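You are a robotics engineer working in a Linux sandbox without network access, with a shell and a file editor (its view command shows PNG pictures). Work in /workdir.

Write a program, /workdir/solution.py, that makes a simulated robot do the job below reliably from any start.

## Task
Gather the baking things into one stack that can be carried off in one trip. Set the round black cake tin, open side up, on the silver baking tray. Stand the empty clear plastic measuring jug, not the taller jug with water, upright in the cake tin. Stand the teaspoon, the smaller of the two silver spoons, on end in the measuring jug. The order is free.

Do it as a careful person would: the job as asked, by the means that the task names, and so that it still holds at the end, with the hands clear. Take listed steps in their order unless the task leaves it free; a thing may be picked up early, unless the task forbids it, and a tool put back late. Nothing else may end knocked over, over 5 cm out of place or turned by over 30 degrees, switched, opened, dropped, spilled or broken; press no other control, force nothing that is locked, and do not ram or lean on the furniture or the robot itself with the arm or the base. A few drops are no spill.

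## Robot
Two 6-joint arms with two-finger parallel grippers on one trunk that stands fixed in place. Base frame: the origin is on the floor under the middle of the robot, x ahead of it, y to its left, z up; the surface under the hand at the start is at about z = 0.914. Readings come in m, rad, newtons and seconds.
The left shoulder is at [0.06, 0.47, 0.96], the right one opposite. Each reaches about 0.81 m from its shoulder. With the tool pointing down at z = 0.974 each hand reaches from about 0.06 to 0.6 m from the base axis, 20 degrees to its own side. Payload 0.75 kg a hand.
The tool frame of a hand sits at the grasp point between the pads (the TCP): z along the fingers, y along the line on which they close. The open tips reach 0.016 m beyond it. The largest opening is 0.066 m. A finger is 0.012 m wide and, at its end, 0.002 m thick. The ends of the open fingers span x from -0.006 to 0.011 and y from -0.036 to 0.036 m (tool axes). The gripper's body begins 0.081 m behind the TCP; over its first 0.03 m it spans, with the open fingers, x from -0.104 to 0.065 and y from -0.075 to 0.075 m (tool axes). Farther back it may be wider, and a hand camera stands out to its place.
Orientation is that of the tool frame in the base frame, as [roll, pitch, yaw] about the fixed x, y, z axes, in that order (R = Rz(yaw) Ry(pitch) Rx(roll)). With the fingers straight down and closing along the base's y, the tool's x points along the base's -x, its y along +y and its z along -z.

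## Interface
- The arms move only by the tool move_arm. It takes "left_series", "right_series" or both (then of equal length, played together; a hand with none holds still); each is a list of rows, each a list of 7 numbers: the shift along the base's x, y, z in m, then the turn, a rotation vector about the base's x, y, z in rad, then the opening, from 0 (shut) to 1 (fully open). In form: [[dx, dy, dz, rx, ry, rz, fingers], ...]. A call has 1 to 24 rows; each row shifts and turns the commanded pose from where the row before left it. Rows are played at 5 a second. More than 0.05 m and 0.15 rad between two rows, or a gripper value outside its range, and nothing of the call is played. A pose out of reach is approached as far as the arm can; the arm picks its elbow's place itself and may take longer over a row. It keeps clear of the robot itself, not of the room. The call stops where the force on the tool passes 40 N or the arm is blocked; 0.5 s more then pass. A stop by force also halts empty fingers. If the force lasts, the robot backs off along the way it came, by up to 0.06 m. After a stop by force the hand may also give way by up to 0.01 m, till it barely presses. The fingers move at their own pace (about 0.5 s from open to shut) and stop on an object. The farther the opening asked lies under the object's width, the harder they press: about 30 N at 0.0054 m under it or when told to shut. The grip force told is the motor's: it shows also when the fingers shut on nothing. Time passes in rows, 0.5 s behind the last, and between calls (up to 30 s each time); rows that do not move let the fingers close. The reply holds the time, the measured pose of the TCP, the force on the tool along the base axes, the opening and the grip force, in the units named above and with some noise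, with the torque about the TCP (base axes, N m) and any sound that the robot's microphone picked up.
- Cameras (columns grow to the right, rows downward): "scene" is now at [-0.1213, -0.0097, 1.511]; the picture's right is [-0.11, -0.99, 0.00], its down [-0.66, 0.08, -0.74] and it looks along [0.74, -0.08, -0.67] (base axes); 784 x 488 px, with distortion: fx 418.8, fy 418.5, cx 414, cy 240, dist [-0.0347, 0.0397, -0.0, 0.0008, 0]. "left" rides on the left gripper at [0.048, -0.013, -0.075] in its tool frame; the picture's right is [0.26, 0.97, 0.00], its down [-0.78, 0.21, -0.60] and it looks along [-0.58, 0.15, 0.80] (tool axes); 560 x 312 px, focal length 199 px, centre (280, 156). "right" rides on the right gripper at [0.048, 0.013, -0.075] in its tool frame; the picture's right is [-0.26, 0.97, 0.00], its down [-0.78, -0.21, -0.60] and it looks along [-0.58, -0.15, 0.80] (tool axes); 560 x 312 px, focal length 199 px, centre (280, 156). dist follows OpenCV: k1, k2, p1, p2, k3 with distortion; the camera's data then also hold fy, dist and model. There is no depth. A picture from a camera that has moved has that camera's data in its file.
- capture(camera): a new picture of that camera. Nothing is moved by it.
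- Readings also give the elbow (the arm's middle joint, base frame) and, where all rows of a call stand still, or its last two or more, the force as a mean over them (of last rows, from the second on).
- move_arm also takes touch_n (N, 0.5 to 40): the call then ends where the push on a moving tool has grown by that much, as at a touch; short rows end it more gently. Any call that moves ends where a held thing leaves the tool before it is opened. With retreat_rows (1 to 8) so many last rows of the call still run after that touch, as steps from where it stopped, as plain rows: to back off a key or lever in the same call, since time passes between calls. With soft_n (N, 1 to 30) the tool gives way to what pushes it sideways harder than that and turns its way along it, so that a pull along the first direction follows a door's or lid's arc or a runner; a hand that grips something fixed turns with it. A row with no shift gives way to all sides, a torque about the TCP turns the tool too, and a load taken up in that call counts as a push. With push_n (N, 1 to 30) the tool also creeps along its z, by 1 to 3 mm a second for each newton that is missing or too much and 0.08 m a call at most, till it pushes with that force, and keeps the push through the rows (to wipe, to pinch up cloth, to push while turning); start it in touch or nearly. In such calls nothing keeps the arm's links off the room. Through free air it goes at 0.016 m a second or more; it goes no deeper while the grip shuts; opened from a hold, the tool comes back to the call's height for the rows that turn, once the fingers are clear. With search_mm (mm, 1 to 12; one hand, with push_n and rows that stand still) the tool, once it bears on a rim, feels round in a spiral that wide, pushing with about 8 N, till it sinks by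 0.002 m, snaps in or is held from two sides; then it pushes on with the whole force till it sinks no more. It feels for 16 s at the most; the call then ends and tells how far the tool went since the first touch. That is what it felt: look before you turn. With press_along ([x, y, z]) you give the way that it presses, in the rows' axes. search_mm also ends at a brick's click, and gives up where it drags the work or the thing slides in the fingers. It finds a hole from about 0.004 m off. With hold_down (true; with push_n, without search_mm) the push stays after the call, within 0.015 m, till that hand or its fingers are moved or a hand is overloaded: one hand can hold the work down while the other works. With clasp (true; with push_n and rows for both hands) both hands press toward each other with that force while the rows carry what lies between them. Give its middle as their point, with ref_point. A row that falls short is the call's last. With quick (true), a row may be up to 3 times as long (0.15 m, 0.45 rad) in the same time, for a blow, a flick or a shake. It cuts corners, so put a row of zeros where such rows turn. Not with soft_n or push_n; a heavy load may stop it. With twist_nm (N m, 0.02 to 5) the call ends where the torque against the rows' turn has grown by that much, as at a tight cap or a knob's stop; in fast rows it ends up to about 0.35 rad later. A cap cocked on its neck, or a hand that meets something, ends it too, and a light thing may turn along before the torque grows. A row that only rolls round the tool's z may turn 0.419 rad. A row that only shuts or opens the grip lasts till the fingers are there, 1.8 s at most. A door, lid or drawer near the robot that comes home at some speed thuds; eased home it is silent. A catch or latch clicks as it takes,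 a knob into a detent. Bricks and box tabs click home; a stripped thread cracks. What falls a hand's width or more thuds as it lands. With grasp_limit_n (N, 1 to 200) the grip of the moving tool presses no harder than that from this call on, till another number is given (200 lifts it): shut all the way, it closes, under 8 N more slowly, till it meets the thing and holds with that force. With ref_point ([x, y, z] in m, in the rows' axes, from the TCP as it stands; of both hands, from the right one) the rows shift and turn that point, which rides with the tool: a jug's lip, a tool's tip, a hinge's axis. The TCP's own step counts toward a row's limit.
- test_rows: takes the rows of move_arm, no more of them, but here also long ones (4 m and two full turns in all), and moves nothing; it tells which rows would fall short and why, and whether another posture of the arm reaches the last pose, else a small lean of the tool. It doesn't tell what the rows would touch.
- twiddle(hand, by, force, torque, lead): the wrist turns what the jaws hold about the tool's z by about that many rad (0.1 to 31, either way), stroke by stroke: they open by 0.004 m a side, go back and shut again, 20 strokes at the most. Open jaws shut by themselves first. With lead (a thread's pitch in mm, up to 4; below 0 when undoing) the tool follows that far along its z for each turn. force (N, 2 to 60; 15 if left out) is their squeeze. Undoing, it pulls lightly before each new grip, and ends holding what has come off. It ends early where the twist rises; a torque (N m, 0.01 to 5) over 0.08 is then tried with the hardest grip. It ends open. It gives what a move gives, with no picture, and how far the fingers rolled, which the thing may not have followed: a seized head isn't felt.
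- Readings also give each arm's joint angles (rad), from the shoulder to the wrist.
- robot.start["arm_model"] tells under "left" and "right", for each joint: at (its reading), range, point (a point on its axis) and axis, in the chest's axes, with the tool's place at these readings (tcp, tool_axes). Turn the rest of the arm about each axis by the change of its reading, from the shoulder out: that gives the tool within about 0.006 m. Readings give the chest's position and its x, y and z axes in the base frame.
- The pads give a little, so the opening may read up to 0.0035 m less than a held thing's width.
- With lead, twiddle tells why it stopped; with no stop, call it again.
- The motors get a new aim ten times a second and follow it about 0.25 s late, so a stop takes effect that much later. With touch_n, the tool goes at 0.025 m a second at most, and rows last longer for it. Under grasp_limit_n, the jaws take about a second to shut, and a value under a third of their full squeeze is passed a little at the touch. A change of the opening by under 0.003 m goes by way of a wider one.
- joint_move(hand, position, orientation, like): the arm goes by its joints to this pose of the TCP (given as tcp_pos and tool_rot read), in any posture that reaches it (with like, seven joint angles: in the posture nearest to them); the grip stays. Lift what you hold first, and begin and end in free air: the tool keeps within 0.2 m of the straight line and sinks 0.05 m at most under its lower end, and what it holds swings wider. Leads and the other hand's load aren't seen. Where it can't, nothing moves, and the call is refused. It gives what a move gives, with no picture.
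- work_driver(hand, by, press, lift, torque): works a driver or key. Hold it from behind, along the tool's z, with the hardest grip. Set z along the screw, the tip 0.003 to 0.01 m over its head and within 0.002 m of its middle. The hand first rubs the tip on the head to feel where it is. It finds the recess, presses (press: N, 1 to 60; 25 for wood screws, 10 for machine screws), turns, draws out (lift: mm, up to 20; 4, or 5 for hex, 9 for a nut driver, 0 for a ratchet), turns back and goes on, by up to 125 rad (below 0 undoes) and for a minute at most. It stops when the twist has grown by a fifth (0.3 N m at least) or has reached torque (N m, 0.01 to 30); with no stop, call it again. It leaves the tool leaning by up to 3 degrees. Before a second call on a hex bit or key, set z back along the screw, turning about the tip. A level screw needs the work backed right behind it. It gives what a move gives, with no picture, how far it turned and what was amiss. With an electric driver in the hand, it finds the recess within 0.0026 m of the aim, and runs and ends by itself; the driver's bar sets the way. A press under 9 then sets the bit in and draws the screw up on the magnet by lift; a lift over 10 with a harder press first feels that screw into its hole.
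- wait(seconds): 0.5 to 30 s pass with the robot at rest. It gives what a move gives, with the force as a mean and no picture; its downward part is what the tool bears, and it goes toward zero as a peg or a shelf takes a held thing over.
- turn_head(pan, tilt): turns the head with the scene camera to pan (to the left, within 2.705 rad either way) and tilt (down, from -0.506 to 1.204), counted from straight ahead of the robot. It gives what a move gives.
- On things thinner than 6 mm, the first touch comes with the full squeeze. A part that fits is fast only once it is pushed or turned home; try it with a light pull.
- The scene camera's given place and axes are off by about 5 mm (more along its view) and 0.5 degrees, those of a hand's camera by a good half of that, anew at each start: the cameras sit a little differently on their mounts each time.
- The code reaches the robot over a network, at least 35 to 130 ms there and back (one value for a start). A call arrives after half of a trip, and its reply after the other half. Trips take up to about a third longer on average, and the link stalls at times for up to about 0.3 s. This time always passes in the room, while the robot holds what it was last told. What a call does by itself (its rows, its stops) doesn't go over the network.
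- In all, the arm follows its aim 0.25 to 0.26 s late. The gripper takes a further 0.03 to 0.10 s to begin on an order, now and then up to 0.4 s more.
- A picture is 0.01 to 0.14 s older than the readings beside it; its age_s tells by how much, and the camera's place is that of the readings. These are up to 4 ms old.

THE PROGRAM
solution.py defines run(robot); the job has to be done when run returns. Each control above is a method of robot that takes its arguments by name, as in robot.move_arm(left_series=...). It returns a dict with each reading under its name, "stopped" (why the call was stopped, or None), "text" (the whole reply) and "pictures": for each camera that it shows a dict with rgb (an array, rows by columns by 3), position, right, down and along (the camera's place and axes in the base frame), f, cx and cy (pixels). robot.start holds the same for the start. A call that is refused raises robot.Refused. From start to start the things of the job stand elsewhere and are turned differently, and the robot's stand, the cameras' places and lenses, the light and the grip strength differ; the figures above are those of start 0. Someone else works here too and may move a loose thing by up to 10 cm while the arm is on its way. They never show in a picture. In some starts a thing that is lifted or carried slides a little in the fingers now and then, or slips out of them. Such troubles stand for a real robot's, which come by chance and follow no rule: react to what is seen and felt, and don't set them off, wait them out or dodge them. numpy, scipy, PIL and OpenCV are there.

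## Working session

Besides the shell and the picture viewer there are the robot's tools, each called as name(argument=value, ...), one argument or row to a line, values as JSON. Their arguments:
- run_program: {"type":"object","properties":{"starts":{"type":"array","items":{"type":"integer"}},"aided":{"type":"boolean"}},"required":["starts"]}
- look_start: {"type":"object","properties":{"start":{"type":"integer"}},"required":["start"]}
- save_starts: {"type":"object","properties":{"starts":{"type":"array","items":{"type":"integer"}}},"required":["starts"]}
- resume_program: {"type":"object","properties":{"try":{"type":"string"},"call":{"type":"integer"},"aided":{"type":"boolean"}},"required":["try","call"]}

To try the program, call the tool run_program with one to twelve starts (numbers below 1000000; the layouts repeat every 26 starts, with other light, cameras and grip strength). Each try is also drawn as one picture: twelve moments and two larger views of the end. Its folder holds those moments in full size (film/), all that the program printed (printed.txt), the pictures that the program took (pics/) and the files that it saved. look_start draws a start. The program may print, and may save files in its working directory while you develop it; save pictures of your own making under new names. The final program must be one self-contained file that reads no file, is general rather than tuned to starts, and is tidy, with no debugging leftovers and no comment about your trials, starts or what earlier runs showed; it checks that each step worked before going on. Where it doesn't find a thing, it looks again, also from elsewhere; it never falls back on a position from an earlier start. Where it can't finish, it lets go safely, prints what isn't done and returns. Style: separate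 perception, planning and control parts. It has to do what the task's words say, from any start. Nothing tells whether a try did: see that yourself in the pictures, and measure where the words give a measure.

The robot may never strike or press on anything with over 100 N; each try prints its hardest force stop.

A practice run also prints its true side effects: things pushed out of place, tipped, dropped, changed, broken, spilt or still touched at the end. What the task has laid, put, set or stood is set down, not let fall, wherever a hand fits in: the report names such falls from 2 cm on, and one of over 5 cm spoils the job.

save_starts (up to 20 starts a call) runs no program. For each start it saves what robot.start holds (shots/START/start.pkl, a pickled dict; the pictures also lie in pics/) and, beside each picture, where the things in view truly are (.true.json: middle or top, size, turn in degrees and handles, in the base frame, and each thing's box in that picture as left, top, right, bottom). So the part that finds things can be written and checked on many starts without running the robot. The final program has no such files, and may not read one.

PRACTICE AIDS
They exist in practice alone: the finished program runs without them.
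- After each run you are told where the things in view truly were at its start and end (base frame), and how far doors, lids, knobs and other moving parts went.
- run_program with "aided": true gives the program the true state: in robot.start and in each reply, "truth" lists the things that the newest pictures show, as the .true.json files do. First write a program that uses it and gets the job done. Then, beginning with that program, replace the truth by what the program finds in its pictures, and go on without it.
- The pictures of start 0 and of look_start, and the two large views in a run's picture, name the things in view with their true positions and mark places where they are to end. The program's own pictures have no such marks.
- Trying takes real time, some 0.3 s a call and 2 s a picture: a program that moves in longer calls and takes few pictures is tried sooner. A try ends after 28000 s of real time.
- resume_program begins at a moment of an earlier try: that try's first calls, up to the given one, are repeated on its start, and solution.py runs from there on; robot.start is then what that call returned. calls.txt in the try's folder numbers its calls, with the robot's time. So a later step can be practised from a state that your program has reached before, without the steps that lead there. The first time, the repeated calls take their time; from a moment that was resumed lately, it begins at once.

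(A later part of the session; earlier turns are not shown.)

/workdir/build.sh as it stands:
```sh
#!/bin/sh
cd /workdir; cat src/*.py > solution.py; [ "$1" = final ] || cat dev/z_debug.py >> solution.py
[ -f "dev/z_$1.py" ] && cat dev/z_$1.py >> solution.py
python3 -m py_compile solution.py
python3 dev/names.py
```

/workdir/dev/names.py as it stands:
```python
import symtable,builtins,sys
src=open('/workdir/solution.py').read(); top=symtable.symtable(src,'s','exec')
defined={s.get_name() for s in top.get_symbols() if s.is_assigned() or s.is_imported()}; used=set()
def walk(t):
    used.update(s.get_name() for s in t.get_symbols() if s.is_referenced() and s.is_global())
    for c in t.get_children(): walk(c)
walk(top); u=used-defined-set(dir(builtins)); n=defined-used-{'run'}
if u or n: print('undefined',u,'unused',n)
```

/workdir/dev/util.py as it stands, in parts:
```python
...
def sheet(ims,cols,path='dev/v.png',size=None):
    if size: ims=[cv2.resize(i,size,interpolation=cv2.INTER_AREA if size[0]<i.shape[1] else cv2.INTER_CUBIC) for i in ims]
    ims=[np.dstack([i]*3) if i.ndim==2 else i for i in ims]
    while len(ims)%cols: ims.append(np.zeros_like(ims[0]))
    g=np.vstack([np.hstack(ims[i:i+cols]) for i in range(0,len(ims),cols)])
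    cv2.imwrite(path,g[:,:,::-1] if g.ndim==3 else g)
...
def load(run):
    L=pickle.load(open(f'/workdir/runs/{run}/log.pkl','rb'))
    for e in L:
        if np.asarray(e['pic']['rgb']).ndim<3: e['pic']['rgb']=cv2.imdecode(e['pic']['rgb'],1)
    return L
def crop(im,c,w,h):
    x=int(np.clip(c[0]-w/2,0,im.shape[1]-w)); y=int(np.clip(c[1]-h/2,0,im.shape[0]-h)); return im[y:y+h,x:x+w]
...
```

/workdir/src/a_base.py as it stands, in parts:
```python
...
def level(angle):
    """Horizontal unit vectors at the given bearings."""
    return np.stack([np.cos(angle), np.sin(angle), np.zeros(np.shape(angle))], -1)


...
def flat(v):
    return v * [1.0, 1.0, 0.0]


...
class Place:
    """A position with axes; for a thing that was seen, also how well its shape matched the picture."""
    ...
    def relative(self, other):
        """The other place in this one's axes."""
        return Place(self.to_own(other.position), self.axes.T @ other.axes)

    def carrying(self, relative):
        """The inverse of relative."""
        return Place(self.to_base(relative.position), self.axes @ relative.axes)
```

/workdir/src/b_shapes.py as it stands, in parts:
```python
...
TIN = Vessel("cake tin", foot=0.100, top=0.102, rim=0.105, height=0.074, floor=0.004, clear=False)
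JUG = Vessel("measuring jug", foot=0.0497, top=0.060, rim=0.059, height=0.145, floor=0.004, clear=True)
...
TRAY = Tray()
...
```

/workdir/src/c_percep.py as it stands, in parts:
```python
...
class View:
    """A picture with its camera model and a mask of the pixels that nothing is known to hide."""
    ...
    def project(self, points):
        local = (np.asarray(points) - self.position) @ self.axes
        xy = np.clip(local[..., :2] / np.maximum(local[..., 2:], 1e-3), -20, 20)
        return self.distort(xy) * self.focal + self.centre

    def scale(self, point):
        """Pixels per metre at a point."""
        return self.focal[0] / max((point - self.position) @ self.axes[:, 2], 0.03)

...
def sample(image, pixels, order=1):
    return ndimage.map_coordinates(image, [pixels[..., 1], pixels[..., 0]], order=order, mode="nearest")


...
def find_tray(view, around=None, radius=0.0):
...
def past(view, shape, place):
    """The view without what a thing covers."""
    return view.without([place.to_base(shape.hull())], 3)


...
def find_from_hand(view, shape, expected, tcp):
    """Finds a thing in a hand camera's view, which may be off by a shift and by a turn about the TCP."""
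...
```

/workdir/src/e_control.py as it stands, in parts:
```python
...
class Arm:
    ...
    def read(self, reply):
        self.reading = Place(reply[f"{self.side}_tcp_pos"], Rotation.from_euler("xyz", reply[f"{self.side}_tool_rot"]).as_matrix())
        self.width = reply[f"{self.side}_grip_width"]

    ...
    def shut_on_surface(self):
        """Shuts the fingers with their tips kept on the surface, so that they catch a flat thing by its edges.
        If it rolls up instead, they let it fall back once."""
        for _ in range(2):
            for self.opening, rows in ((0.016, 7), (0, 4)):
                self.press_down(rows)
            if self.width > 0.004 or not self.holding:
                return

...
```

run_program(
  starts=[99,74,85,86,87,88],
  aided=true,
)

```text
start 99: the program ran to its end; ended at 192 s after 98 calls; force stops 0; side effects: none; picture: runs/024_start99/film.png
truly, at the start (base frame, m): cake tin middle [0.505, -0.39, 0.951], turned 176.0 degrees; baking tray middle [0.5, -0.05, 0.923], turned 0.0 degrees; measuring jug middle [0.644, 0.255, 0.986], turned 167.0 degrees; teaspoon middle [0.436, 0.178, 0.921], turned 49.0 degrees; measuring jug top [0.658, 0.252, 0.918], turned 167.0 degrees; dinner plate middle [0.48, 0.595, 0.933], turned -73.0 degrees; dinner plate middle [0.48, 0.595, 0.926], turned -90.0 degrees
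truly, at the end (base frame, m): cake tin middle [0.439, -0.043, 0.955], turned 175.0 degrees; baking tray middle [0.5, -0.05, 0.923], turned 0.0 degrees; measuring jug middle [0.441, -0.037, 0.994], turned -166.0 degrees; teaspoon middle [0.476, -0.042, 0.989], turned -177.0 degrees; measuring jug top [0.455, -0.033, 0.926], turned -166.0 degrees; dinner plate middle [0.48, 0.595, 0.933], turned -73.0 degrees; dinner plate middle [0.48, 0.595, 0.926], turned -90.0 degrees
Looking again: the teaspoon was not gripped.
The stack is complete.

start 74: the program ran to its end; ended at 137 s after 75 calls; force stops 0; side effects: none; picture: runs/024_start74/film.png
truly, at the start (base frame, m): cake tin middle [0.586, -0.373, 0.951], turned -12.0 degrees; baking tray middle [0.534, -0.072, 0.923], turned 176.0 degrees; measuring jug middle [0.698, 0.314, 0.986], turned -136.0 degrees; teaspoon middle [0.422, 0.361, 0.921], turned -168.0 degrees; measuring jug top [0.709, 0.324, 0.918], turned -136.0 degrees; dinner plate middle [0.53, 0.645, 0.933], turned -73.0 degrees; dinner plate middle [0.53, 0.645, 0.926], turned -90.0 degrees
truly, at the end (base frame, m): cake tin middle [0.472, -0.059, 0.955], turned -11.0 degrees; baking tray middle [0.534, -0.072, 0.923], turned 176.0 degrees; measuring jug middle [0.465, -0.04, 0.994], turned -133.0 degrees; teaspoon middle [0.488, -0.053, 0.991], turned 114.0 degrees; measuring jug top [0.475, -0.029, 0.926], turned -133.0 degrees; dinner plate middle [0.53, 0.645, 0.933], turned -73.0 degrees; dinner plate middle [0.53, 0.645, 0.926], turned -90.0 degrees
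The stack is complete.

start 85: the program ran to its end; ended at 146 s after 78 calls; force stops 0; side effects: none; picture: runs/024_start85/film.png
truly, at the start (base frame, m): cake tin middle [0.485, -0.319, 0.951], turned 15.0 degrees; baking tray middle [0.504, 0.018, 0.923], turned -3.0 degrees; measuring jug middle [0.604, 0.311, 0.986], turned -77.0 degrees; teaspoon middle [0.328, 0.325, 0.921], turned 178.0 degrees; measuring jug top [0.601, 0.325, 0.918], turned -77.0 degrees
truly, at the end (base frame, m): cake tin middle [0.453, 0.021, 0.955], turned 17.0 degrees; baking tray middle [0.504, 0.018, 0.923], turned -3.0 degrees; measuring jug middle [0.456, 0.031, 0.994], turned -96.0 degrees; teaspoon middle [0.476, 0.025, 0.992], turned 145.0 degrees; dinner plate middle [0.43, 0.695, 0.933], turned -73.0 degrees; dinner plate middle [0.43, 0.695, 0.926], turned -90.0 degrees
The stack is complete.

start 86: the program ran to its end; ended at 156 s after 85 calls; force stops 0; side effects: none; picture: runs/024_start86/film.png
truly, at the start (base frame, m): cake tin middle [0.56, -0.288, 0.951], turned -17.0 degrees; baking tray middle [0.55, 0.05, 0.923], turned 0.0 degrees; measuring jug middle [0.626, 0.387, 0.986], turned -155.0 degrees; teaspoon middle [0.395, 0.311, 0.921], turned -63.0 degrees; measuring jug top [0.639, 0.393, 0.918], turned -155.0 degrees
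truly, at the end (base frame, m): cake tin middle [0.486, 0.054, 0.955], turned -18.0 degrees; baking tray middle [0.55, 0.05, 0.923], turned 0.0 degrees; measuring jug middle [0.495, 0.06, 0.994], turned -142.0 degrees; teaspoon middle [0.523, 0.054, 0.99], turned 134.0 degrees; measuring jug top [0.507, 0.069, 0.926], turned -142.0 degrees; dinner plate middle [0.53, 0.695, 0.933], turned -73.0 degrees; dinner plate middle [0.53, 0.695, 0.926], turned -90.0 degrees
Looking again: the cake tin has been moved.
The stack is complete.

start 87: the program ran to its end; ended at 148 s after 80 calls; force stops 0; side effects: none; picture: runs/024_start87/film.png
truly, at the start (base frame, m): cake tin middle [0.507, -0.325, 0.951], turned -72.0 degrees; baking tray middle [0.5, 0.05, 0.923], turned 0.0 degrees; measuring jug middle [0.544, 0.345, 0.986], turned -143.0 degrees; teaspoon middle [0.36, 0.363, 0.921], turned 57.0 degrees; measuring jug top [0.556, 0.354, 0.918], turned -143.0 degrees
truly, at the end (base frame, m): cake tin middle [0.459, 0.054, 0.955], turned -73.0 degrees; baking tray middle [0.5, 0.05, 0.923], turned 0.0 degrees; measuring jug middle [0.47, 0.061, 0.994], turned -149.0 degrees; teaspoon middle [0.496, 0.049, 0.99], turned 137.0 degrees; measuring jug top [0.482, 0.069, 0.926], turned -149.0 degrees; dinner plate middle [0.48, 0.695, 0.933], turned -73.0 degrees; dinner plate middle [0.48, 0.695, 0.926], turned -90.0 degrees
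Looking again: the measuring jug has been moved.
The stack is complete.

start 88: the program ran to its end; ended at 132 s after 73 calls; force stops 0; side effects: none; picture: runs/024_start88/film.png
truly, at the start (base frame, m): cake tin middle [0.346, -0.209, 0.951], turned -151.0 degrees; baking tray middle [0.41, 0.097, 0.923], turned 1.0 degrees; measuring jug middle [0.528, 0.331, 0.986], turned 180.0 degrees; teaspoon middle [0.348, 0.384, 0.921], turned -160.0 degrees; measuring jug top [0.543, 0.331, 0.918], turned 180.0 degrees
truly, at the end (base frame, m): cake tin middle [0.382, 0.099, 0.955], turned -164.0 degrees; baking tray middle [0.41, 0.097, 0.923], turned 1.0 degrees; measuring jug middle [0.391, 0.103, 0.994], turned -171.0 degrees; teaspoon middle [0.426, 0.089, 0.991], turned 145.0 degrees; measuring jug top [0.405, 0.105, 0.926], turned -171.0 degrees; dinner plate middle [0.43, 0.745, 0.933], turned -73.0 degrees; dinner plate middle [0.43, 0.745, 0.926], turned -90.0 degrees
The stack is complete.
```

```bash
cd /workdir && mkdir -p old/src_024 && cp src/*.py old/src_024/; OMP_NUM_THREADS=1 python3 -m dev.rep 024 | sed 's/.*| sp z/ sp z/' | grep -v hand; sed -n '/take_spoon/,$p' runs/024_start99/out.txt | grep "shut\|plan_\|rise\|find_teaspoon\|insert_sp\|let_go" | cut -c1-170
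```

```text
 sp z931 F4 w7.4 | spoon fall 9 t78>71 at 17,-6 jug t0 moved 3
 sp z927 F9 w7.7 | spoon fall 3 t81>72 at 17,-2 jug t0 moved 0
 sp z927 F14 w7.7 | spoon fall 7 t76>67 at 13,0 jug t0 moved 0
 sp z929 F8 w8.1 | spoon fall 8 t80>68 at 11,-5 jug t0 moved 0
 sp z926 F8 w7.8 | spoon fall 8 t81>69 at 13,5 jug t0 moved 0
 sp z928 F10 w7.8 | spoon fall 6 t81>76 at 14,-12 jug t0 moved 4
  = find_teaspoon  <431,175,914 y47 t0 m0.85>
  = find_teaspoon_handle  <432,178,914 y47 t0 m0.96>
  = find_teaspoon_handle  <431,176,914 y47 t0 m0.95>
65 116.7 l shut_on_surface/press_down 391,144,929 off -3,2,-24 Fz 10.9 w 17.0  spoon[437,180,921 y46 t18 f910]
66 118.3 l shut_on_surface/press_down 393,143,931 off -1,0,-23 Fz 13.6 w 0.0  spoon[454,139,921 y-2 t1 f913]
67 119.3 l let_go/set_opening 394,143,930 off 0,0,-23 Fz 12.1 w 37.8  spoon[458,124,921 y-1 t5 f913]
68 121.3 l rise/move 373,141,975 off -1,1,-52 Fz -9.3 w 38.2  spoon[449,127,921 y-1 t5 f913]
69 122.5 l rise/move 375,138,1005 off -1,0,-51 Fz -6.9 w 38.2  
  = find_teaspoon  <446,122,914 y0 t0 m0.90>
  = plan_spoon_grip  <-55,2,16 y-11 t146 m0.00>
  = find_teaspoon  <444,129,914 y-3 t0 m0.85>
  = find_teaspoon_handle  <443,128,914 y-4 t0 m0.91>
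  = find_teaspoon_handle  <443,128,914 y-4 t0 m0.93>
85 163.1 l shut_on_surface/press_down 389,135,928 off -1,2,-46 Fz 9.9 w 16.4  
86 165.3 l shut_on_surface/press_down 390,133,928 off 0,0,-46 Fz 10.0 w 7.8  spoon[449,118,921 y-13 t1 f914]
87 166.9 l rise/move 386,136,949 off -4,3,-70 Fz -9.9 w 7.8  spoon[445,122,940 y-13 t3 f932]
88 168.3 l rise/move 390,133,972 off -3,3,-71 Fz -8.8 w 7.8  spoon[449,118,967 y-13 t2 f957]
  = plan_insertion  <442,-21,1228 y128 t115 m0.00> <467,-53,1060 y128 t134 m0.00> 2.647
  = plan_bare_spot  464,229,914
  = plan_turning_up  <474,224,1083 y149 t134 m0.00> <474,224,1233 y149 t134 m0.00>
91 PIC 26 scene insert_spoon/check_unmoved/scene 
92 179.0 l insert_spoon/move 444,-23,1224 off 1,0,-60 Fz -11.6 w 7.8  spoon[452,-40,1165 y-64 t99 f1094]
94 183.9 l insert_spoon/move 460,-51,1057 off -3,1,-56 Fz -4.8 w 7.8  spoon[458,-53,995 y137 t81 f924]
95 184.9 l let_go/set_opening 461,-51,1056 off -3,1,-56 Fz -3.9 w 19.4  jug[441,-37,994 y-166 t0 f922] spoon[476,-42,989 y-177 t76 f919] jb[455,-33,926]
96 186.9 l rise/move 454,-42,1120 off 0,-1,-67 Fz -12.1 w 19.5  
  = find_teaspoon  <276,-139,914 y94 t0 m0.48>
```

```bash
cd /workdir && for r in 024_start99 022_start73 019_start47 022_start93 015_start11 015_start20 022_start81 023_start82; do echo $r $(grep "shut_on" runs/$r/out.txt | awk '{print $1":"$11}'); done
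cat > solution.py <<'EOF'
def run(robot):
    out = []
    for w, n in ((0.016, 7), (0.0125, 2), (0.009, 2), (0, 4)):
        r = robot.move_arm(left_series=[[0] * 6 + [w / 0.066]] * n, push_n=4, press_along=[0, 0, -1])
        out.append(r["left_grip_width"])
    r = robot.move_arm(left_series=[[0, 0, 0.012, 0, 0, 0, 0]] * 5)
    print(out, r["left_grip_width"])
EOF
```

```text
024_start99 65:17.0 66:0.0 85:16.4 86:7.8
022_start73 86:16.8 87:1.4
019_start47 63:16.2 64:1.9
022_start93 62:19.2 63:1.6
015_start11 60:16.6 61:2.0
015_start20 78:15.5 79:1.9
022_start81 83:16.0 84:7.5 97:16.4 98:5.8 125:16.2 126:7.2
023_start82 85:15.8 86:7.6 128:16.2 129:7.3 155:15.3 156:0.0 157:14.4 158:0.0 175:15.3 176:2.0 177:15.1 178:7.8
```

resume_program(
  try="024_start99",
  call=64,
)

```text
start 99: the program ran to its end; ended at 121 s after 5 calls; force stops 0; side effects: teaspoon is still touched; picture: runs/025_start99/film.png
truly, at the start (base frame, m): cake tin middle [0.505, -0.39, 0.951], turned 176.0 degrees; baking tray middle [0.5, -0.05, 0.923], turned 0.0 degrees; measuring jug middle [0.644, 0.255, 0.986], turned 167.0 degrees; teaspoon middle [0.436, 0.178, 0.921], turned 49.0 degrees; measuring jug top [0.658, 0.252, 0.918], turned 167.0 degrees; dinner plate middle [0.48, 0.595, 0.933], turned -73.0 degrees; dinner plate middle [0.48, 0.595, 0.926], turned -90.0 degrees
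truly, at the end (base frame, m): cake tin middle [0.439, -0.043, 0.955], turned 175.0 degrees; baking tray middle [0.5, -0.05, 0.923], turned 0.0 degrees; measuring jug middle [0.445, -0.038, 0.994], turned -170.0 degrees; teaspoon middle [0.452, 0.155, 0.955], turned 11.0 degrees; measuring jug top [0.459, -0.035, 0.926], turned -170.0 degrees
[0.0167, 0.0133, 0.0083, 0.0081] 0.0081
```

resume_program(
  try="022_start73",
  call=85,
)

```text
start 73: the program ran to its end; ended at 158 s after 5 calls; force stops 0; side effects: teaspoon is still touched; picture: runs/026_start73/film.png
truly, at the start (base frame, m): cake tin middle [0.505, -0.39, 0.951], turned 176.0 degrees; baking tray middle [0.5, -0.05, 0.923], turned 0.0 degrees; measuring jug middle [0.644, 0.255, 0.986], turned 167.0 degrees; teaspoon middle [0.436, 0.178, 0.921], turned 49.0 degrees; measuring jug top [0.658, 0.252, 0.918], turned 167.0 degrees
truly, at the end (base frame, m): cake tin middle [0.434, -0.041, 0.955], turned 173.0 degrees; baking tray middle [0.5, -0.05, 0.923], turned 0.0 degrees; measuring jug middle [0.44, -0.035, 0.994], turned -178.0 degrees; teaspoon middle [0.451, 0.156, 0.959], turned 16.0 degrees
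[0.0166, 0.0132, 0.009, 0.0022] 0.0022
```

```bash
cd /workdir && python3 - <<'EOF'
from dev.ed import *
sub('e_control.py','in ((0.016, 7), (0, 4)):','in ((0.016, 6), (0.0125, 2), (0.009, 2), (0, 4)):')
sub('e_control.py','"""Shuts the fingers with their tips kept','"""Shuts the fingers by steps with their tips kept')
EOF
./build.sh final
cat > dev/t22.py <<'EOF'
"""list views that show a fallen spoon (after first loss)"""
from dev.t18 import *
SH={'cake tin':TIN,'baking tray':TRAY,'measuring jug':JUG}
def cases():
    C=[]
    for d in sorted(glob.glob('runs/01[5-9]*')+glob.glob('runs/02*')):
        r=d[5:]
        try: txt=open(d+'/out.txt').read()
        except Exception: continue
        m=re.search('SETBACK (forced|the teaspoon is not in)',txt)
        if not m: continue
        ks=[int(k) for k in re.findall(r'PIC (\d+)',txt[m.start():])]; L=load(r); seen=set()
        for k in ks:
            e=L[k]; T=e['truth']['spoon']
            if not re.search('survey/scene|sight|viewpoints/hand|take_spoon/hand',e['tag']) or not .9<T[0][2]<.975 or len(e['things'])<3: continue
            key=(tuple(np.round(T[0][:2]/.02)),e['tag'],e['cam'],tuple(np.round(np.array(e['pic']['position'])/.1)))
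            if key in seen: continue
            seen.add(key)
            th={SH[n]:Place(*p) for n,p in L[min(k+1,len(L)-1)]['things'].items()}
            if e['cam']=='scene':
                v=View(e['pic']); tr=find_tray(past(v,TIN,th[TIN]),th[TRAY].position,.03); v.position[2]-=tr.position[2]-.914
            else:
                v,tool=hv(e); s=find_from_hand(v,TIN,th[TIN],tool.position)
                if s.match>.5: c=th[TIN].carrying(s.relative(Place(v.position,v.axes))); v.position,v.axes=c.position,c.axes
            p=T[0]+flat(th[TIN].position-e['truth']['tin'][0]); v.known_slopes={}
            w=past(past(v,TIN,th[TIN]),JUG,th[JUG]); px=w.project(p+np.linspace(-.07,.07,15)[:,None]*level(np.radians(T[1])))
            vis=sample(w.usable,px,0).mean()
            if vis>.7: C.append((f'{r}:{k}',v,th,p,T[1],T[2],vis))
    return C
if __name__=='__main__':
    C=cases(); print(len(C))
    pickle.dump([(n,{k:x for k,x in v.__dict__.items()},{s.name:(q.position,q.axes) for s,q in th.items()},p,y,t) for n,v,th,p,y,t,_ in C],open('dev/fallen.pkl','wb'))
    sheet([lab(cv2.resize(crop(v.rgb,v.project(p),*[min(int(.2*v.scale(p)),300)]*2),(190,190),interpolation=cv2.INTER_CUBIC),n[1:3]+n[9:]) for n,v,th,p,*_ in C],10)
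EOF
OMP_NUM_THREADS=2 python3 -m dev.t22
```

```text
41
```

View /workdir/dev/v.png

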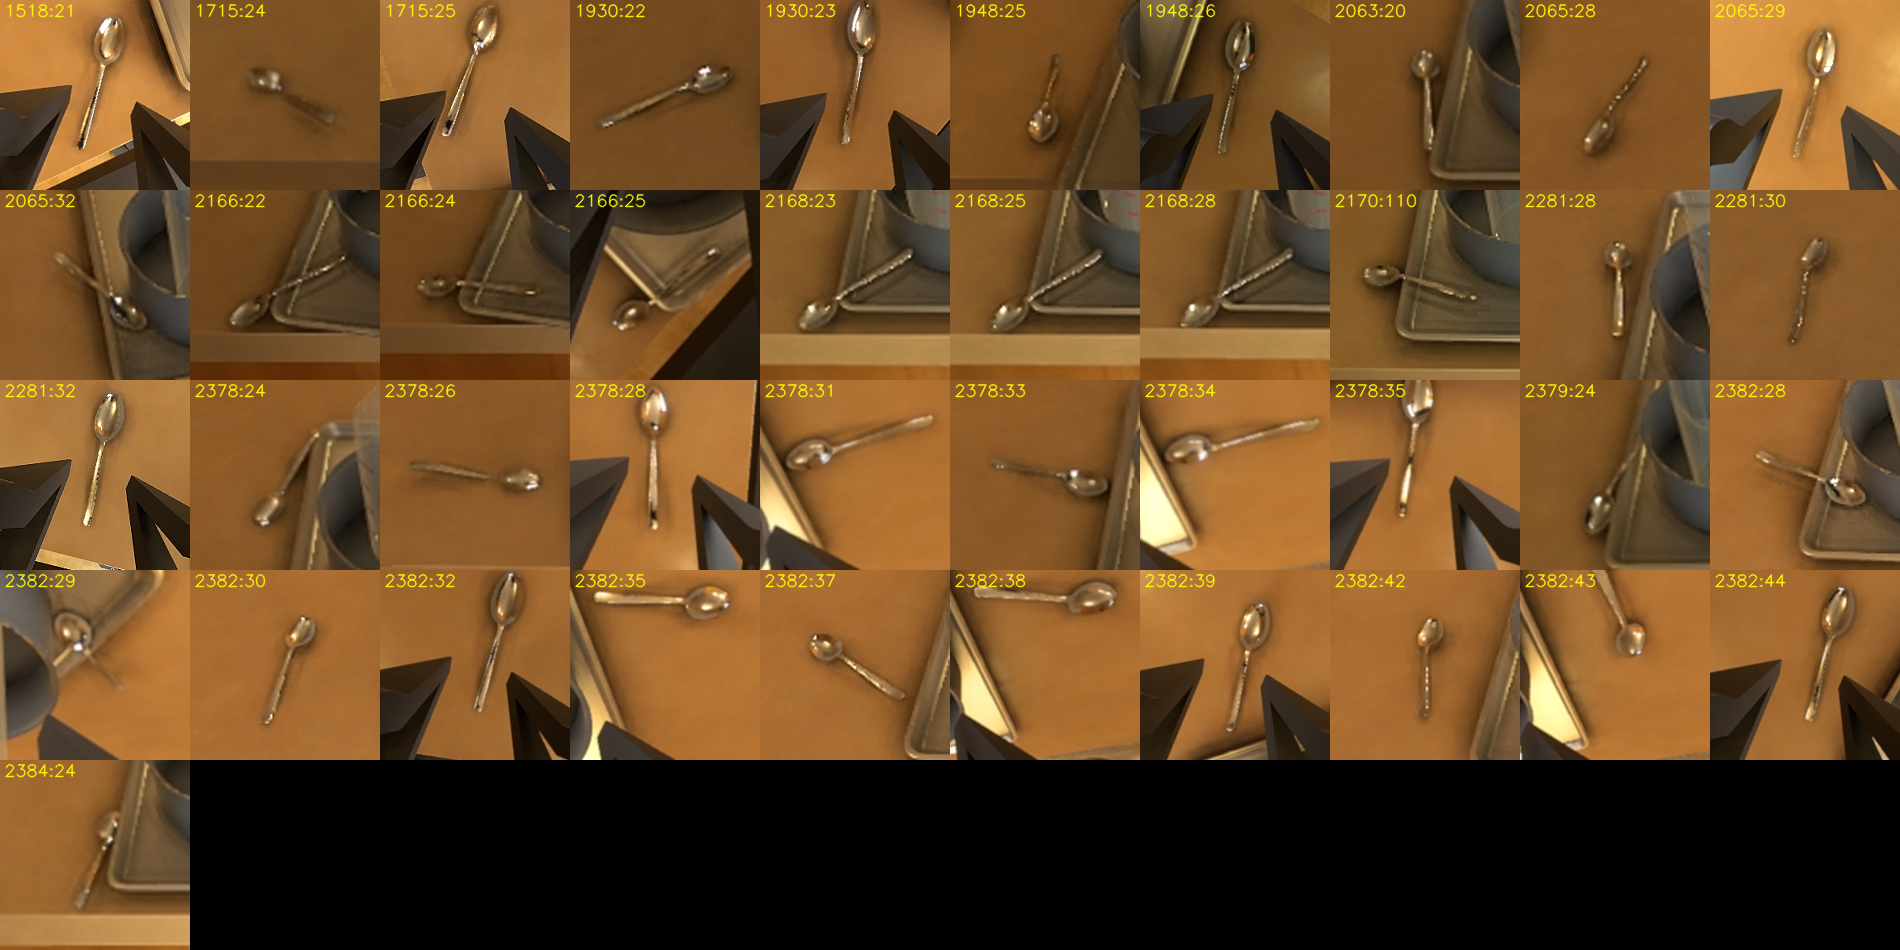

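```bash
cd /workdir && ./build.sh; python3 -c "print([(s,s%26) for s in range(208,220)])"
```

```text
undefined set() unused {'sys'}
[(208, 0), (209, 1), (210, 2), (211, 3), (212, 4), (213, 5), (214, 6), (215, 7), (216, 8), (217, 9), (218, 10), (219, 11)]
```

run_program(
  starts=[208,209,210,211,212,213,214,219,220,221,222,224],
  aided=true,
)

```text
start 208: the program ran to its end; ended at 147 s after 76 calls; force stops 0; side effects: none; picture: runs/027_start208/film.png
truly, at the start (base frame, m): cake tin middle [0.423, -0.349, 0.951], turned 146.0 degrees; baking tray middle [0.45, 0.0, 0.923], turned 0.0 degrees; measuring jug middle [0.586, 0.253, 0.986], turned 174.0 degrees; teaspoon middle [0.304, 0.337, 0.921], turned -96.0 degrees; measuring jug top [0.601, 0.252, 0.918], turned 174.0 degrees
truly, at the end (base frame, m): cake tin middle [0.446, 0.004, 0.955], turned 146.0 degrees; baking tray middle [0.45, 0.0, 0.923], turned 0.0 degrees; measuring jug middle [0.455, 0.006, 0.994], turned -156.0 degrees; teaspoon middle [0.48, -0.008, 0.99], turned 121.0 degrees; measuring jug top [0.469, 0.012, 0.926], turned -156.0 degrees; dinner plate middle [0.43, 0.645, 0.933], turned -73.0 degrees; dinner plate middle [0.43, 0.645, 0.926], turned -90.0 degrees
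The stack is complete.

start 209: the program ran to its end; ended at 148 s after 83 calls; force stops 0; side effects: none; picture: runs/027_start209/film.png
truly, at the start (base frame, m): cake tin middle [0.547, -0.231, 0.951], turned 123.0 degrees; baking tray middle [0.496, 0.077, 0.923], turned -179.0 degrees; measuring jug middle [0.481, 0.349, 0.986], turned -24.0 degrees; teaspoon middle [0.292, 0.365, 0.921], turned 28.0 degrees; measuring jug top [0.468, 0.355, 0.918], turned -24.0 degrees
truly, at the end (base frame, m): cake tin middle [0.449, 0.08, 0.955], turned 124.0 degrees; baking tray middle [0.496, 0.077, 0.923], turned -179.0 degrees; measuring jug middle [0.442, 0.083, 0.994], turned -19.0 degrees; teaspoon middle [0.448, 0.067, 0.992], turned 138.0 degrees; dinner plate middle [0.43, 0.745, 0.933], turned -73.0 degrees; dinner plate middle [0.43, 0.745, 0.926], turned -90.0 degrees
The stack is complete.

start 210: the program ran to its end; ended at 153 s after 85 calls; force stops 0; side effects: none; picture: runs/027_start210/film.png
truly, at the start (base frame, m): cake tin middle [0.413, -0.307, 0.951], turned -86.0 degrees; baking tray middle [0.477, 0.056, 0.923], turned 5.0 degrees; measuring jug middle [0.556, 0.367, 0.986], turned -75.0 degrees; teaspoon middle [0.377, 0.424, 0.921], turned 143.0 degrees; measuring jug top [0.552, 0.381, 0.918], turned -75.0 degrees
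truly, at the end (base frame, m): cake tin middle [0.447, 0.055, 0.955], turned -96.0 degrees; baking tray middle [0.477, 0.056, 0.923], turned 5.0 degrees; measuring jug middle [0.449, 0.061, 0.994], turned -96.0 degrees; teaspoon middle [0.478, 0.061, 0.992], turned 141.0 degrees; measuring jug top [0.451, 0.076, 0.926], turned -96.0 degrees; dinner plate middle [0.43, 0.745, 0.933], turned -73.0 degrees; dinner plate middle [0.43, 0.745, 0.926], turned -90.0 degrees
Looking again: the cake tin has been moved.
The stack is complete.

start 211: the program ran to its end; ended at 144 s after 77 calls; force stops 0; side effects: none; picture: runs/027_start211/film.png
truly, at the start (base frame, m): cake tin middle [0.5, -0.34, 0.951], turned 12.0 degrees; baking tray middle [0.5, 0.05, 0.923], turned 0.0 degrees; measuring jug middle [0.628, 0.311, 0.986], turned -132.0 degrees; teaspoon middle [0.462, 0.371, 0.921], turned 121.0 degrees; measuring jug top [0.638, 0.322, 0.918], turned -132.0 degrees
truly, at the end (base frame, m): cake tin middle [0.448, 0.053, 0.955], turned 10.0 degrees; baking tray middle [0.5, 0.05, 0.923], turned 0.0 degrees; measuring jug middle [0.453, 0.059, 0.994], turned -131.0 degrees; teaspoon middle [0.481, 0.047, 0.992], turned 171.0 degrees; measuring jug top [0.462, 0.07, 0.926], turned -131.0 degrees; dinner plate middle [0.48, 0.695, 0.933], turned -73.0 degrees; dinner plate middle [0.48, 0.695, 0.926], turned -90.0 degrees
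The stack is complete.

start 212: the program ran to its end; ended at 179 s after 91 calls; force stops 0; side effects: none; picture: runs/027_start212/film.png
truly, at the start (base frame, m): cake tin middle [0.437, -0.299, 0.951], turned -148.0 degrees; baking tray middle [0.479, 0.065, 0.923], turned 177.0 degrees; measuring jug middle [0.652, 0.338, 0.986], turned 18.0 degrees; teaspoon middle [0.366, 0.328, 0.921], turned -44.0 degrees; measuring jug top [0.638, 0.333, 0.918], turned 18.0 degrees
truly, at the end (base frame, m): cake tin middle [0.451, 0.069, 0.955], turned -160.0 degrees; baking tray middle [0.479, 0.065, 0.923], turned 177.0 degrees; measuring jug middle [0.448, 0.067, 0.994], turned 24.0 degrees; teaspoon middle [0.451, 0.049, 0.989], turned 128.0 degrees; measuring jug top [0.434, 0.061, 0.926], turned 24.0 degrees; dinner plate middle [0.43, 0.695, 0.933], turned -73.0 degrees; dinner plate middle [0.43, 0.695, 0.926], turned -90.0 degrees
Looking again: the teaspoon is not under the fingers.
The stack is complete.

start 213: the program ran to its end; ended at 156 s after 81 calls; force stops 0; side effects: none; picture: runs/027_start213/film.png
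truly, at the start (base frame, m): cake tin middle [0.548, -0.268, 0.951], turned 118.0 degrees; baking tray middle [0.515, 0.06, 0.923], turned -176.0 degrees; measuring jug middle [0.593, 0.427, 0.986], turned -12.0 degrees; teaspoon middle [0.33, 0.366, 0.921], turned 108.0 degrees; measuring jug top [0.579, 0.43, 0.918], turned -12.0 degrees
truly, at the end (base frame, m): cake tin middle [0.461, 0.061, 0.955], turned 105.0 degrees; baking tray middle [0.515, 0.06, 0.923], turned -176.0 degrees; measuring jug middle [0.455, 0.062, 0.994], turned -23.0 degrees; teaspoon middle [0.449, 0.046, 0.99], turned 144.0 degrees; measuring jug top [0.442, 0.067, 0.926], turned -23.0 degrees; dinner plate middle [0.48, 0.695, 0.933], turned -73.0 degrees; dinner plate middle [0.48, 0.695, 0.926], turned -90.0 degrees
The stack is complete.

start 214: the program ran to its end; ended at 148 s after 79 calls; force stops 0; side effects: none; picture: runs/027_start214/film.png
truly, at the start (base frame, m): cake tin middle [0.533, -0.281, 0.951], turned 159.0 degrees; baking tray middle [0.5, 0.05, 0.923], turned 0.0 degrees; measuring jug middle [0.602, 0.267, 0.986], turned -179.0 degrees; teaspoon middle [0.338, 0.225, 0.921], turned -3.0 degrees; measuring jug top [0.617, 0.267, 0.918], turned -179.0 degrees
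truly, at the end (base frame, m): cake tin middle [0.461, 0.053, 0.955], turned 147.0 degrees; baking tray middle [0.5, 0.05, 0.923], turned 0.0 degrees; measuring jug middle [0.471, 0.055, 0.994], turned -169.0 degrees; teaspoon middle [0.506, 0.04, 0.992], turned 133.0 degrees; dinner plate middle [0.48, 0.695, 0.933], turned -73.0 degrees; dinner plate middle [0.48, 0.695, 0.926], turned -90.0 degrees
The stack is complete.

start 219: the program ran to its end; ended at 150 s after 81 calls; force stops 0; side effects: none; picture: runs/027_start219/film.png
truly, at the start (base frame, m): cake tin middle [0.575, -0.274, 0.951], turned 60.0 degrees; baking tray middle [0.5, 0.05, 0.923], turned 0.0 degrees; measuring jug middle [0.509, 0.365, 0.986], turned -146.0 degrees; teaspoon middle [0.314, 0.281, 0.921], turned -112.0 degrees; measuring jug top [0.521, 0.373, 0.918], turned -146.0 degrees
truly, at the end (base frame, m): cake tin middle [0.445, 0.053, 0.955], turned 51.0 degrees; baking tray middle [0.5, 0.05, 0.923], turned 0.0 degrees; measuring jug middle [0.455, 0.056, 0.994], turned -155.0 degrees; teaspoon middle [0.456, 0.063, 0.98], turned -42.0 degrees; measuring jug top [0.468, 0.063, 0.926], turned -155.0 degrees; dinner plate middle [0.48, 0.695, 0.933], turned -73.0 degrees; dinner plate middle [0.48, 0.695, 0.926], turned -90.0 degrees
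The stack is complete.

start 220: the program ran to its end; ended at 155 s after 84 calls; force stops 0; side effects: none; picture: runs/027_start220/film.png
truly, at the start (base frame, m): cake tin middle [0.511, -0.199, 0.951], turned 167.0 degrees; baking tray middle [0.485, 0.089, 0.923], turned 0.0 degrees; measuring jug middle [0.493, 0.441, 0.986], turned -174.0 degrees; teaspoon middle [0.332, 0.351, 0.921], turned 105.0 degrees; measuring jug top [0.508, 0.443, 0.918], turned -174.0 degrees
truly, at the end (base frame, m): cake tin middle [0.424, 0.091, 0.955], turned 153.0 degrees; baking tray middle [0.485, 0.089, 0.923], turned 0.0 degrees; measuring jug middle [0.433, 0.096, 0.994], turned -161.0 degrees; teaspoon middle [0.481, 0.088, 0.994], turned 140.0 degrees; measuring jug top [0.447, 0.101, 0.926], turned -161.0 degrees; dinner plate middle [0.43, 0.745, 0.933], turned -73.0 degrees; dinner plate middle [0.43, 0.745, 0.926], turned -90.0 degrees
The stack is complete.

start 221: the program ran to its end; ended at 150 s after 86 calls; force stops 0; side effects: none; picture: runs/027_start221/film.png
truly, at the start (base frame, m): cake tin middle [0.51, -0.339, 0.951], turned 115.0 degrees; baking tray middle [0.488, -0.008, 0.923], turned -167.0 degrees; measuring jug middle [0.58, 0.318, 0.986], turned 104.0 degrees; teaspoon middle [0.353, 0.252, 0.921], turned -149.0 degrees; measuring jug top [0.583, 0.304, 0.918], turned 104.0 degrees
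truly, at the end (base frame, m): cake tin middle [0.424, -0.02, 0.955], turned 106.0 degrees; baking tray middle [0.488, -0.008, 0.923], turned -167.0 degrees; measuring jug middle [0.414, -0.019, 0.994], turned 22.0 degrees; teaspoon middle [0.415, -0.047, 0.991], turned 125.0 degrees; measuring jug top [0.4, -0.025, 0.926], turned 22.0 degrees; dinner plate middle [0.43, 0.645, 0.933], turned -73.0 degrees; dinner plate middle [0.43, 0.645, 0.926], turned -90.0 degrees
The stack is complete.

start 222: the program ran to its end; ended at 147 s after 82 calls; force stops 0; side effects: none; picture: runs/027_start222/film.png
truly, at the start (base frame, m): cake tin middle [0.453, -0.311, 0.951], turned 36.0 degrees; baking tray middle [0.462, 0.03, 0.923], turned -9.0 degrees; measuring jug middle [0.676, 0.347, 0.986], turned 124.0 degrees; teaspoon middle [0.393, 0.343, 0.921], turned 22.0 degrees; measuring jug top [0.684, 0.335, 0.918], turned 124.0 degrees
truly, at the end (base frame, m): cake tin middle [0.447, 0.036, 0.955], turned 23.0 degrees; baking tray middle [0.462, 0.03, 0.923], turned -9.0 degrees; measuring jug middle [0.434, 0.033, 0.994], turned 99.0 degrees; teaspoon middle [0.451, 0.0, 0.99], turned 126.0 degrees; dinner plate middle [0.48, 0.695, 0.933], turned -73.0 degrees; dinner plate middle [0.48, 0.695, 0.926], turned -90.0 degrees
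The stack is complete.

start 224: the program ran to its end; ended at 187 s after 99 calls; force stops 0; side effects: none; picture: runs/027_start224/film.png
truly, at the start (base frame, m): cake tin middle [0.435, -0.271, 0.951], turned 48.0 degrees; baking tray middle [0.5, 0.05, 0.923], turned 0.0 degrees; measuring jug middle [0.525, 0.382, 0.986], turned -106.0 degrees; teaspoon middle [0.331, 0.327, 0.921], turned -58.0 degrees; measuring jug top [0.529, 0.396, 0.918], turned -106.0 degrees
truly, at the end (base frame, m): cake tin middle [0.467, 0.051, 0.955], turned 38.0 degrees; baking tray middle [0.5, 0.05, 0.923], turned 0.0 degrees; measuring jug middle [0.47, 0.059, 0.994], turned -103.0 degrees; teaspoon middle [0.49, 0.083, 0.986], turned -140.0 degrees; measuring jug top [0.473, 0.073, 0.926], turned -103.0 degrees; dinner plate middle [0.48, 0.695, 0.933], turned -73.0 degrees; dinner plate middle [0.48, 0.695, 0.926], turned -90.0 degrees
Looking again: the teaspoon is not in the fingers.
The stack is complete.
```

```bash
cd /workdir && OMP_NUM_THREADS=1 python3 -m dev.rep 027 | sed 's/ tin push.*| sp z/ sp z/' | grep -v hand; for s in 219 224; do sed -n '/take_spoon/,$p' runs/027_start$s/out.txt | grep "shut\|plan_ins\|rise\|insert_sp\|let_go\|SETB\|travel.*spoon\[\|settle.*spoon\[" | cut -c1-170| sed 's/off [-0-9,]* //' | tail -21; echo; done; grep -B9 SETBACK runs/027_start212/out.txt | cut -c1-150
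```

```text
027_start208 sp z930 F6 w7.4 | spoon fall 3 t75>68 at 13,-4 jug t0 moved 0
027_start209 sp z928 F14 w7.6 | spoon fall 17 t82>72 at 17,-1 jug t0 moved 0
027_start210 sp z923 F8 w8.2 | spoon fall 7 t82>74 at 20,8 jug t0 moved 0
027_start211 sp z926 F11 w7.5 | spoon fall 3 t96>96 at 22,-12 jug t0 moved 9
027_start212 sp z935 F3 w7.1 | spoon fall 12 t74>67 at 14,8 jug t0 moved 0
027_start213 sp z928 F8 w1.9 | spoon fall 15 t96>95 at 11,-9 jug t0 moved 0
027_start214 sp z928 F9 w7.8 | spoon fall 6 t79>71 at 18,2 jug t0 moved 0
027_start219 sp z927 F9 w7.9 | spoon fall 21 t96>132 at 32,-3 jug t0 moved 0
027_start220 sp z926 F8 w8.0 | spoon fall 1 t82>78 at -31,-7 jug t0 moved 0
027_start221 sp z926 F9 w7.8 | spoon fall 5 t80>71 at 15,-1 jug t0 moved 0
027_start222 sp z929 F8 w8.0 | spoon fall 11 t79>67 at 11,0 jug t0 moved 0
027_start224 sp z932 F8 w7.3 | spoon fall 13 t100>124 at 22,-10 jug t0 moved 0
67 121.2 l shut_on_surface/press_down 338,331,928 Fz 11.3 w 15.9  spoon[314,281,921 y-113 t0 f914]
68 122.2 l shut_on_surface/press_down 338,331,928 Fz 12.0 w 12.7  spoon[315,280,921 y-114 t0 f914]
69 123.3 l shut_on_surface/press_down 339,331,928 Fz 5.9 w 10.0  spoon[316,280,921 y-115 t0 f914]
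70 125.3 l shut_on_surface/press_down 339,331,927 Fz 9.2 w 7.9  spoon[317,280,921 y-114 t2 f914]
71 127.0 l rise/move 334,332,959 Fz -8.4 w 7.9  spoon[312,281,941 y-114 t14 f917]
  = plan_insertion  <468,73,1234 y136 t124 m0.00> <486,55,1057 y136 t136 m0.00> 0.783
72 132.2 l travel/move 482,326,1084 Fz -4.5 w 7.8  spoon[492,321,1030 y-35 t96 f960]
73 PIC 23 scene insert_spoon/check_unmoved/scene 
74 135.5 l insert_spoon/move 468,66,1227 Fz -11.9 w 7.7  spoon[482,51,1178 y-50 t107 f1109]
75 138.3 l settle/move 474,53,1115 Fz 6.6 w 7.7  spoon[484,42,1064 y-53 t100 f994]
76 141.1 l insert_spoon/move 480,47,1053 Fz 6.0 w 7.7  spoon[488,38,1001 y-61 t96 f930]
77 142.2 l let_go/set_opening 481,46,1050 Fz -3.3 w 20.5  spoon[483,39,995 y-42 t100 f925]
78 144.3 l rise/move 475,52,1100 Fz -8.8 w 20.5  spoon[456,63,980 y-42 t132 f924]
79 145.5 l rise/move 472,55,1125 Fz -8.9 w 20.5  

67 120.4 l rise/move 301,370,965 Fz -9.5 w 8.7  spoon[324,331,928 y-56 t9 f910]
  = plan_insertion  <465,78,1229 y136 t127 m0.00> <482,61,1053 y136 t139 m0.00> 1.343
68 121.6 l travel/move 302,370,967 Fz 1.7 w 0.0 row 2 (left hand): the held thing left the tool spoon[320,331,921 y-56 t18 f910]
SETBACK the teaspoon is not in the fingers
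69 123.3 l let_go/set_opening 301,370,967 Fz 0.1 w 37.7  
70 125.3 l rise/move 289,389,1034 Fz -8.8 w 37.7  
84 158.7 l shut_on_surface/press_down 294,374,931 Fz 7.2 w 15.7  
85 159.7 l shut_on_surface/press_down 295,374,932 Fz 12.2 w 12.4  
86 160.6 l shut_on_surface/press_down 295,374,932 Fz 9.8 w 9.7  spoon[320,331,921 y-55 t18 f910]
87 162.6 l shut_on_surface/press_down 295,374,932 Fz 7.7 w 7.3  spoon[320,330,921 y-55 t18 f910]
88 164.1 l rise/move 290,374,966 Fz -9.3 w 7.2  spoon[316,332,954 y-55 t17 f941]
  = plan_insertion  <464,78,1230 y136 t128 m0.00> <482,61,1054 y136 t139 m0.00> 1.283
89 169.8 l travel/move 472,330,1098 Fz -5.2 w 7.2  spoon[466,324,1046 y-164 t78 f975]
90 170.8 l travel/move 492,319,1080 Fz -5.3 w 7.2  spoon[485,320,1028 y169 t74 f957]
91 PIC 26 scene insert_spoon/check_unmoved/scene 
92 174.0 l insert_spoon/move 476,65,1222 Fz -13.1 w 7.2  spoon[481,62,1169 y164 t87 f1098]
93 176.3 l settle/move 482,55,1113 Fz 7.0 w 1.4  spoon[480,54,1059 y173 t99 f988]
94 178.9 l insert_spoon/move 488,48,1052 Fz 1.9 w 1.4  spoon[482,50,999 y166 t100 f928]
95 180.2 l let_go/set_opening 487,48,1052 Fz -4.7 w 20.2  spoon[493,58,990 y-176 t112 f921]
96 182.2 l rise/move 481,54,1103 Fz -7.6 w 20.2  spoon[490,83,986 y-140 t124 f924]
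97 183.3 l rise/move 481,56,1122 Fz -7.7 w 20.2  

  = find_from_hand cake tin <458,54,939 y-0 t4 m0.91>
57 104.8 l travel/move 348,343,1007 off 0,2,-9 Fz 4.1 w 37.8  
58 105.7 l travel/move 348,347,1004 off 0,3,-9 Fz 4.2 w 37.8  
59 PIC 20 left take_spoon/hand_view/look 
  = find_teaspoon  <371,323,914 y-41 t0 m0.82>
60 109.8 l travel/move 330,358,983 off 0,2,-1 Fz 8.3 w 37.8  spoon[355,314,921 y-46 t13 f911]
61 111.2 l settle/move 329,361,962 off -1,3,0 Fz 7.2 w 37.8  spoon[327,278,921 y-49 t18 f910]
62 PIC 21 left close_look/hand_view/look 
  = find_teaspoon_handle  <383,337,914 y-46 t0 m0.00>
SETBACK the teaspoon is not under the fingers
```

```bash
cd /workdir && cat > dev/t23.py <<'EOF'
"""spoon hanging at the low pose"""
from dev.t18 import *
def cases(ps):
    for d in sorted(sum((glob.glob(f'runs/{p}*') for p in ps),[])):
        for k,e in enumerate(load(d[5:])):
            if 'insert_spoon' in e['tag']: yield f'{d[-3:]}:{k}',e,d
if __name__=='__main__':
    sheet([lab(up(crop(e['pic']['rgb'],View(e['pic']).project(e['truth']['spoon'][0]),90,90),3),f"{n} t{e['truth']['spoon'][2]} y{e['truth']['spoon'][1]:.0f}") for n,e,_ in cases(sys.argv[1:])],6)
EOF
OMP_NUM_THREADS=1 python3 -m dev.t23 024 027
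```

```text
(no output)
```

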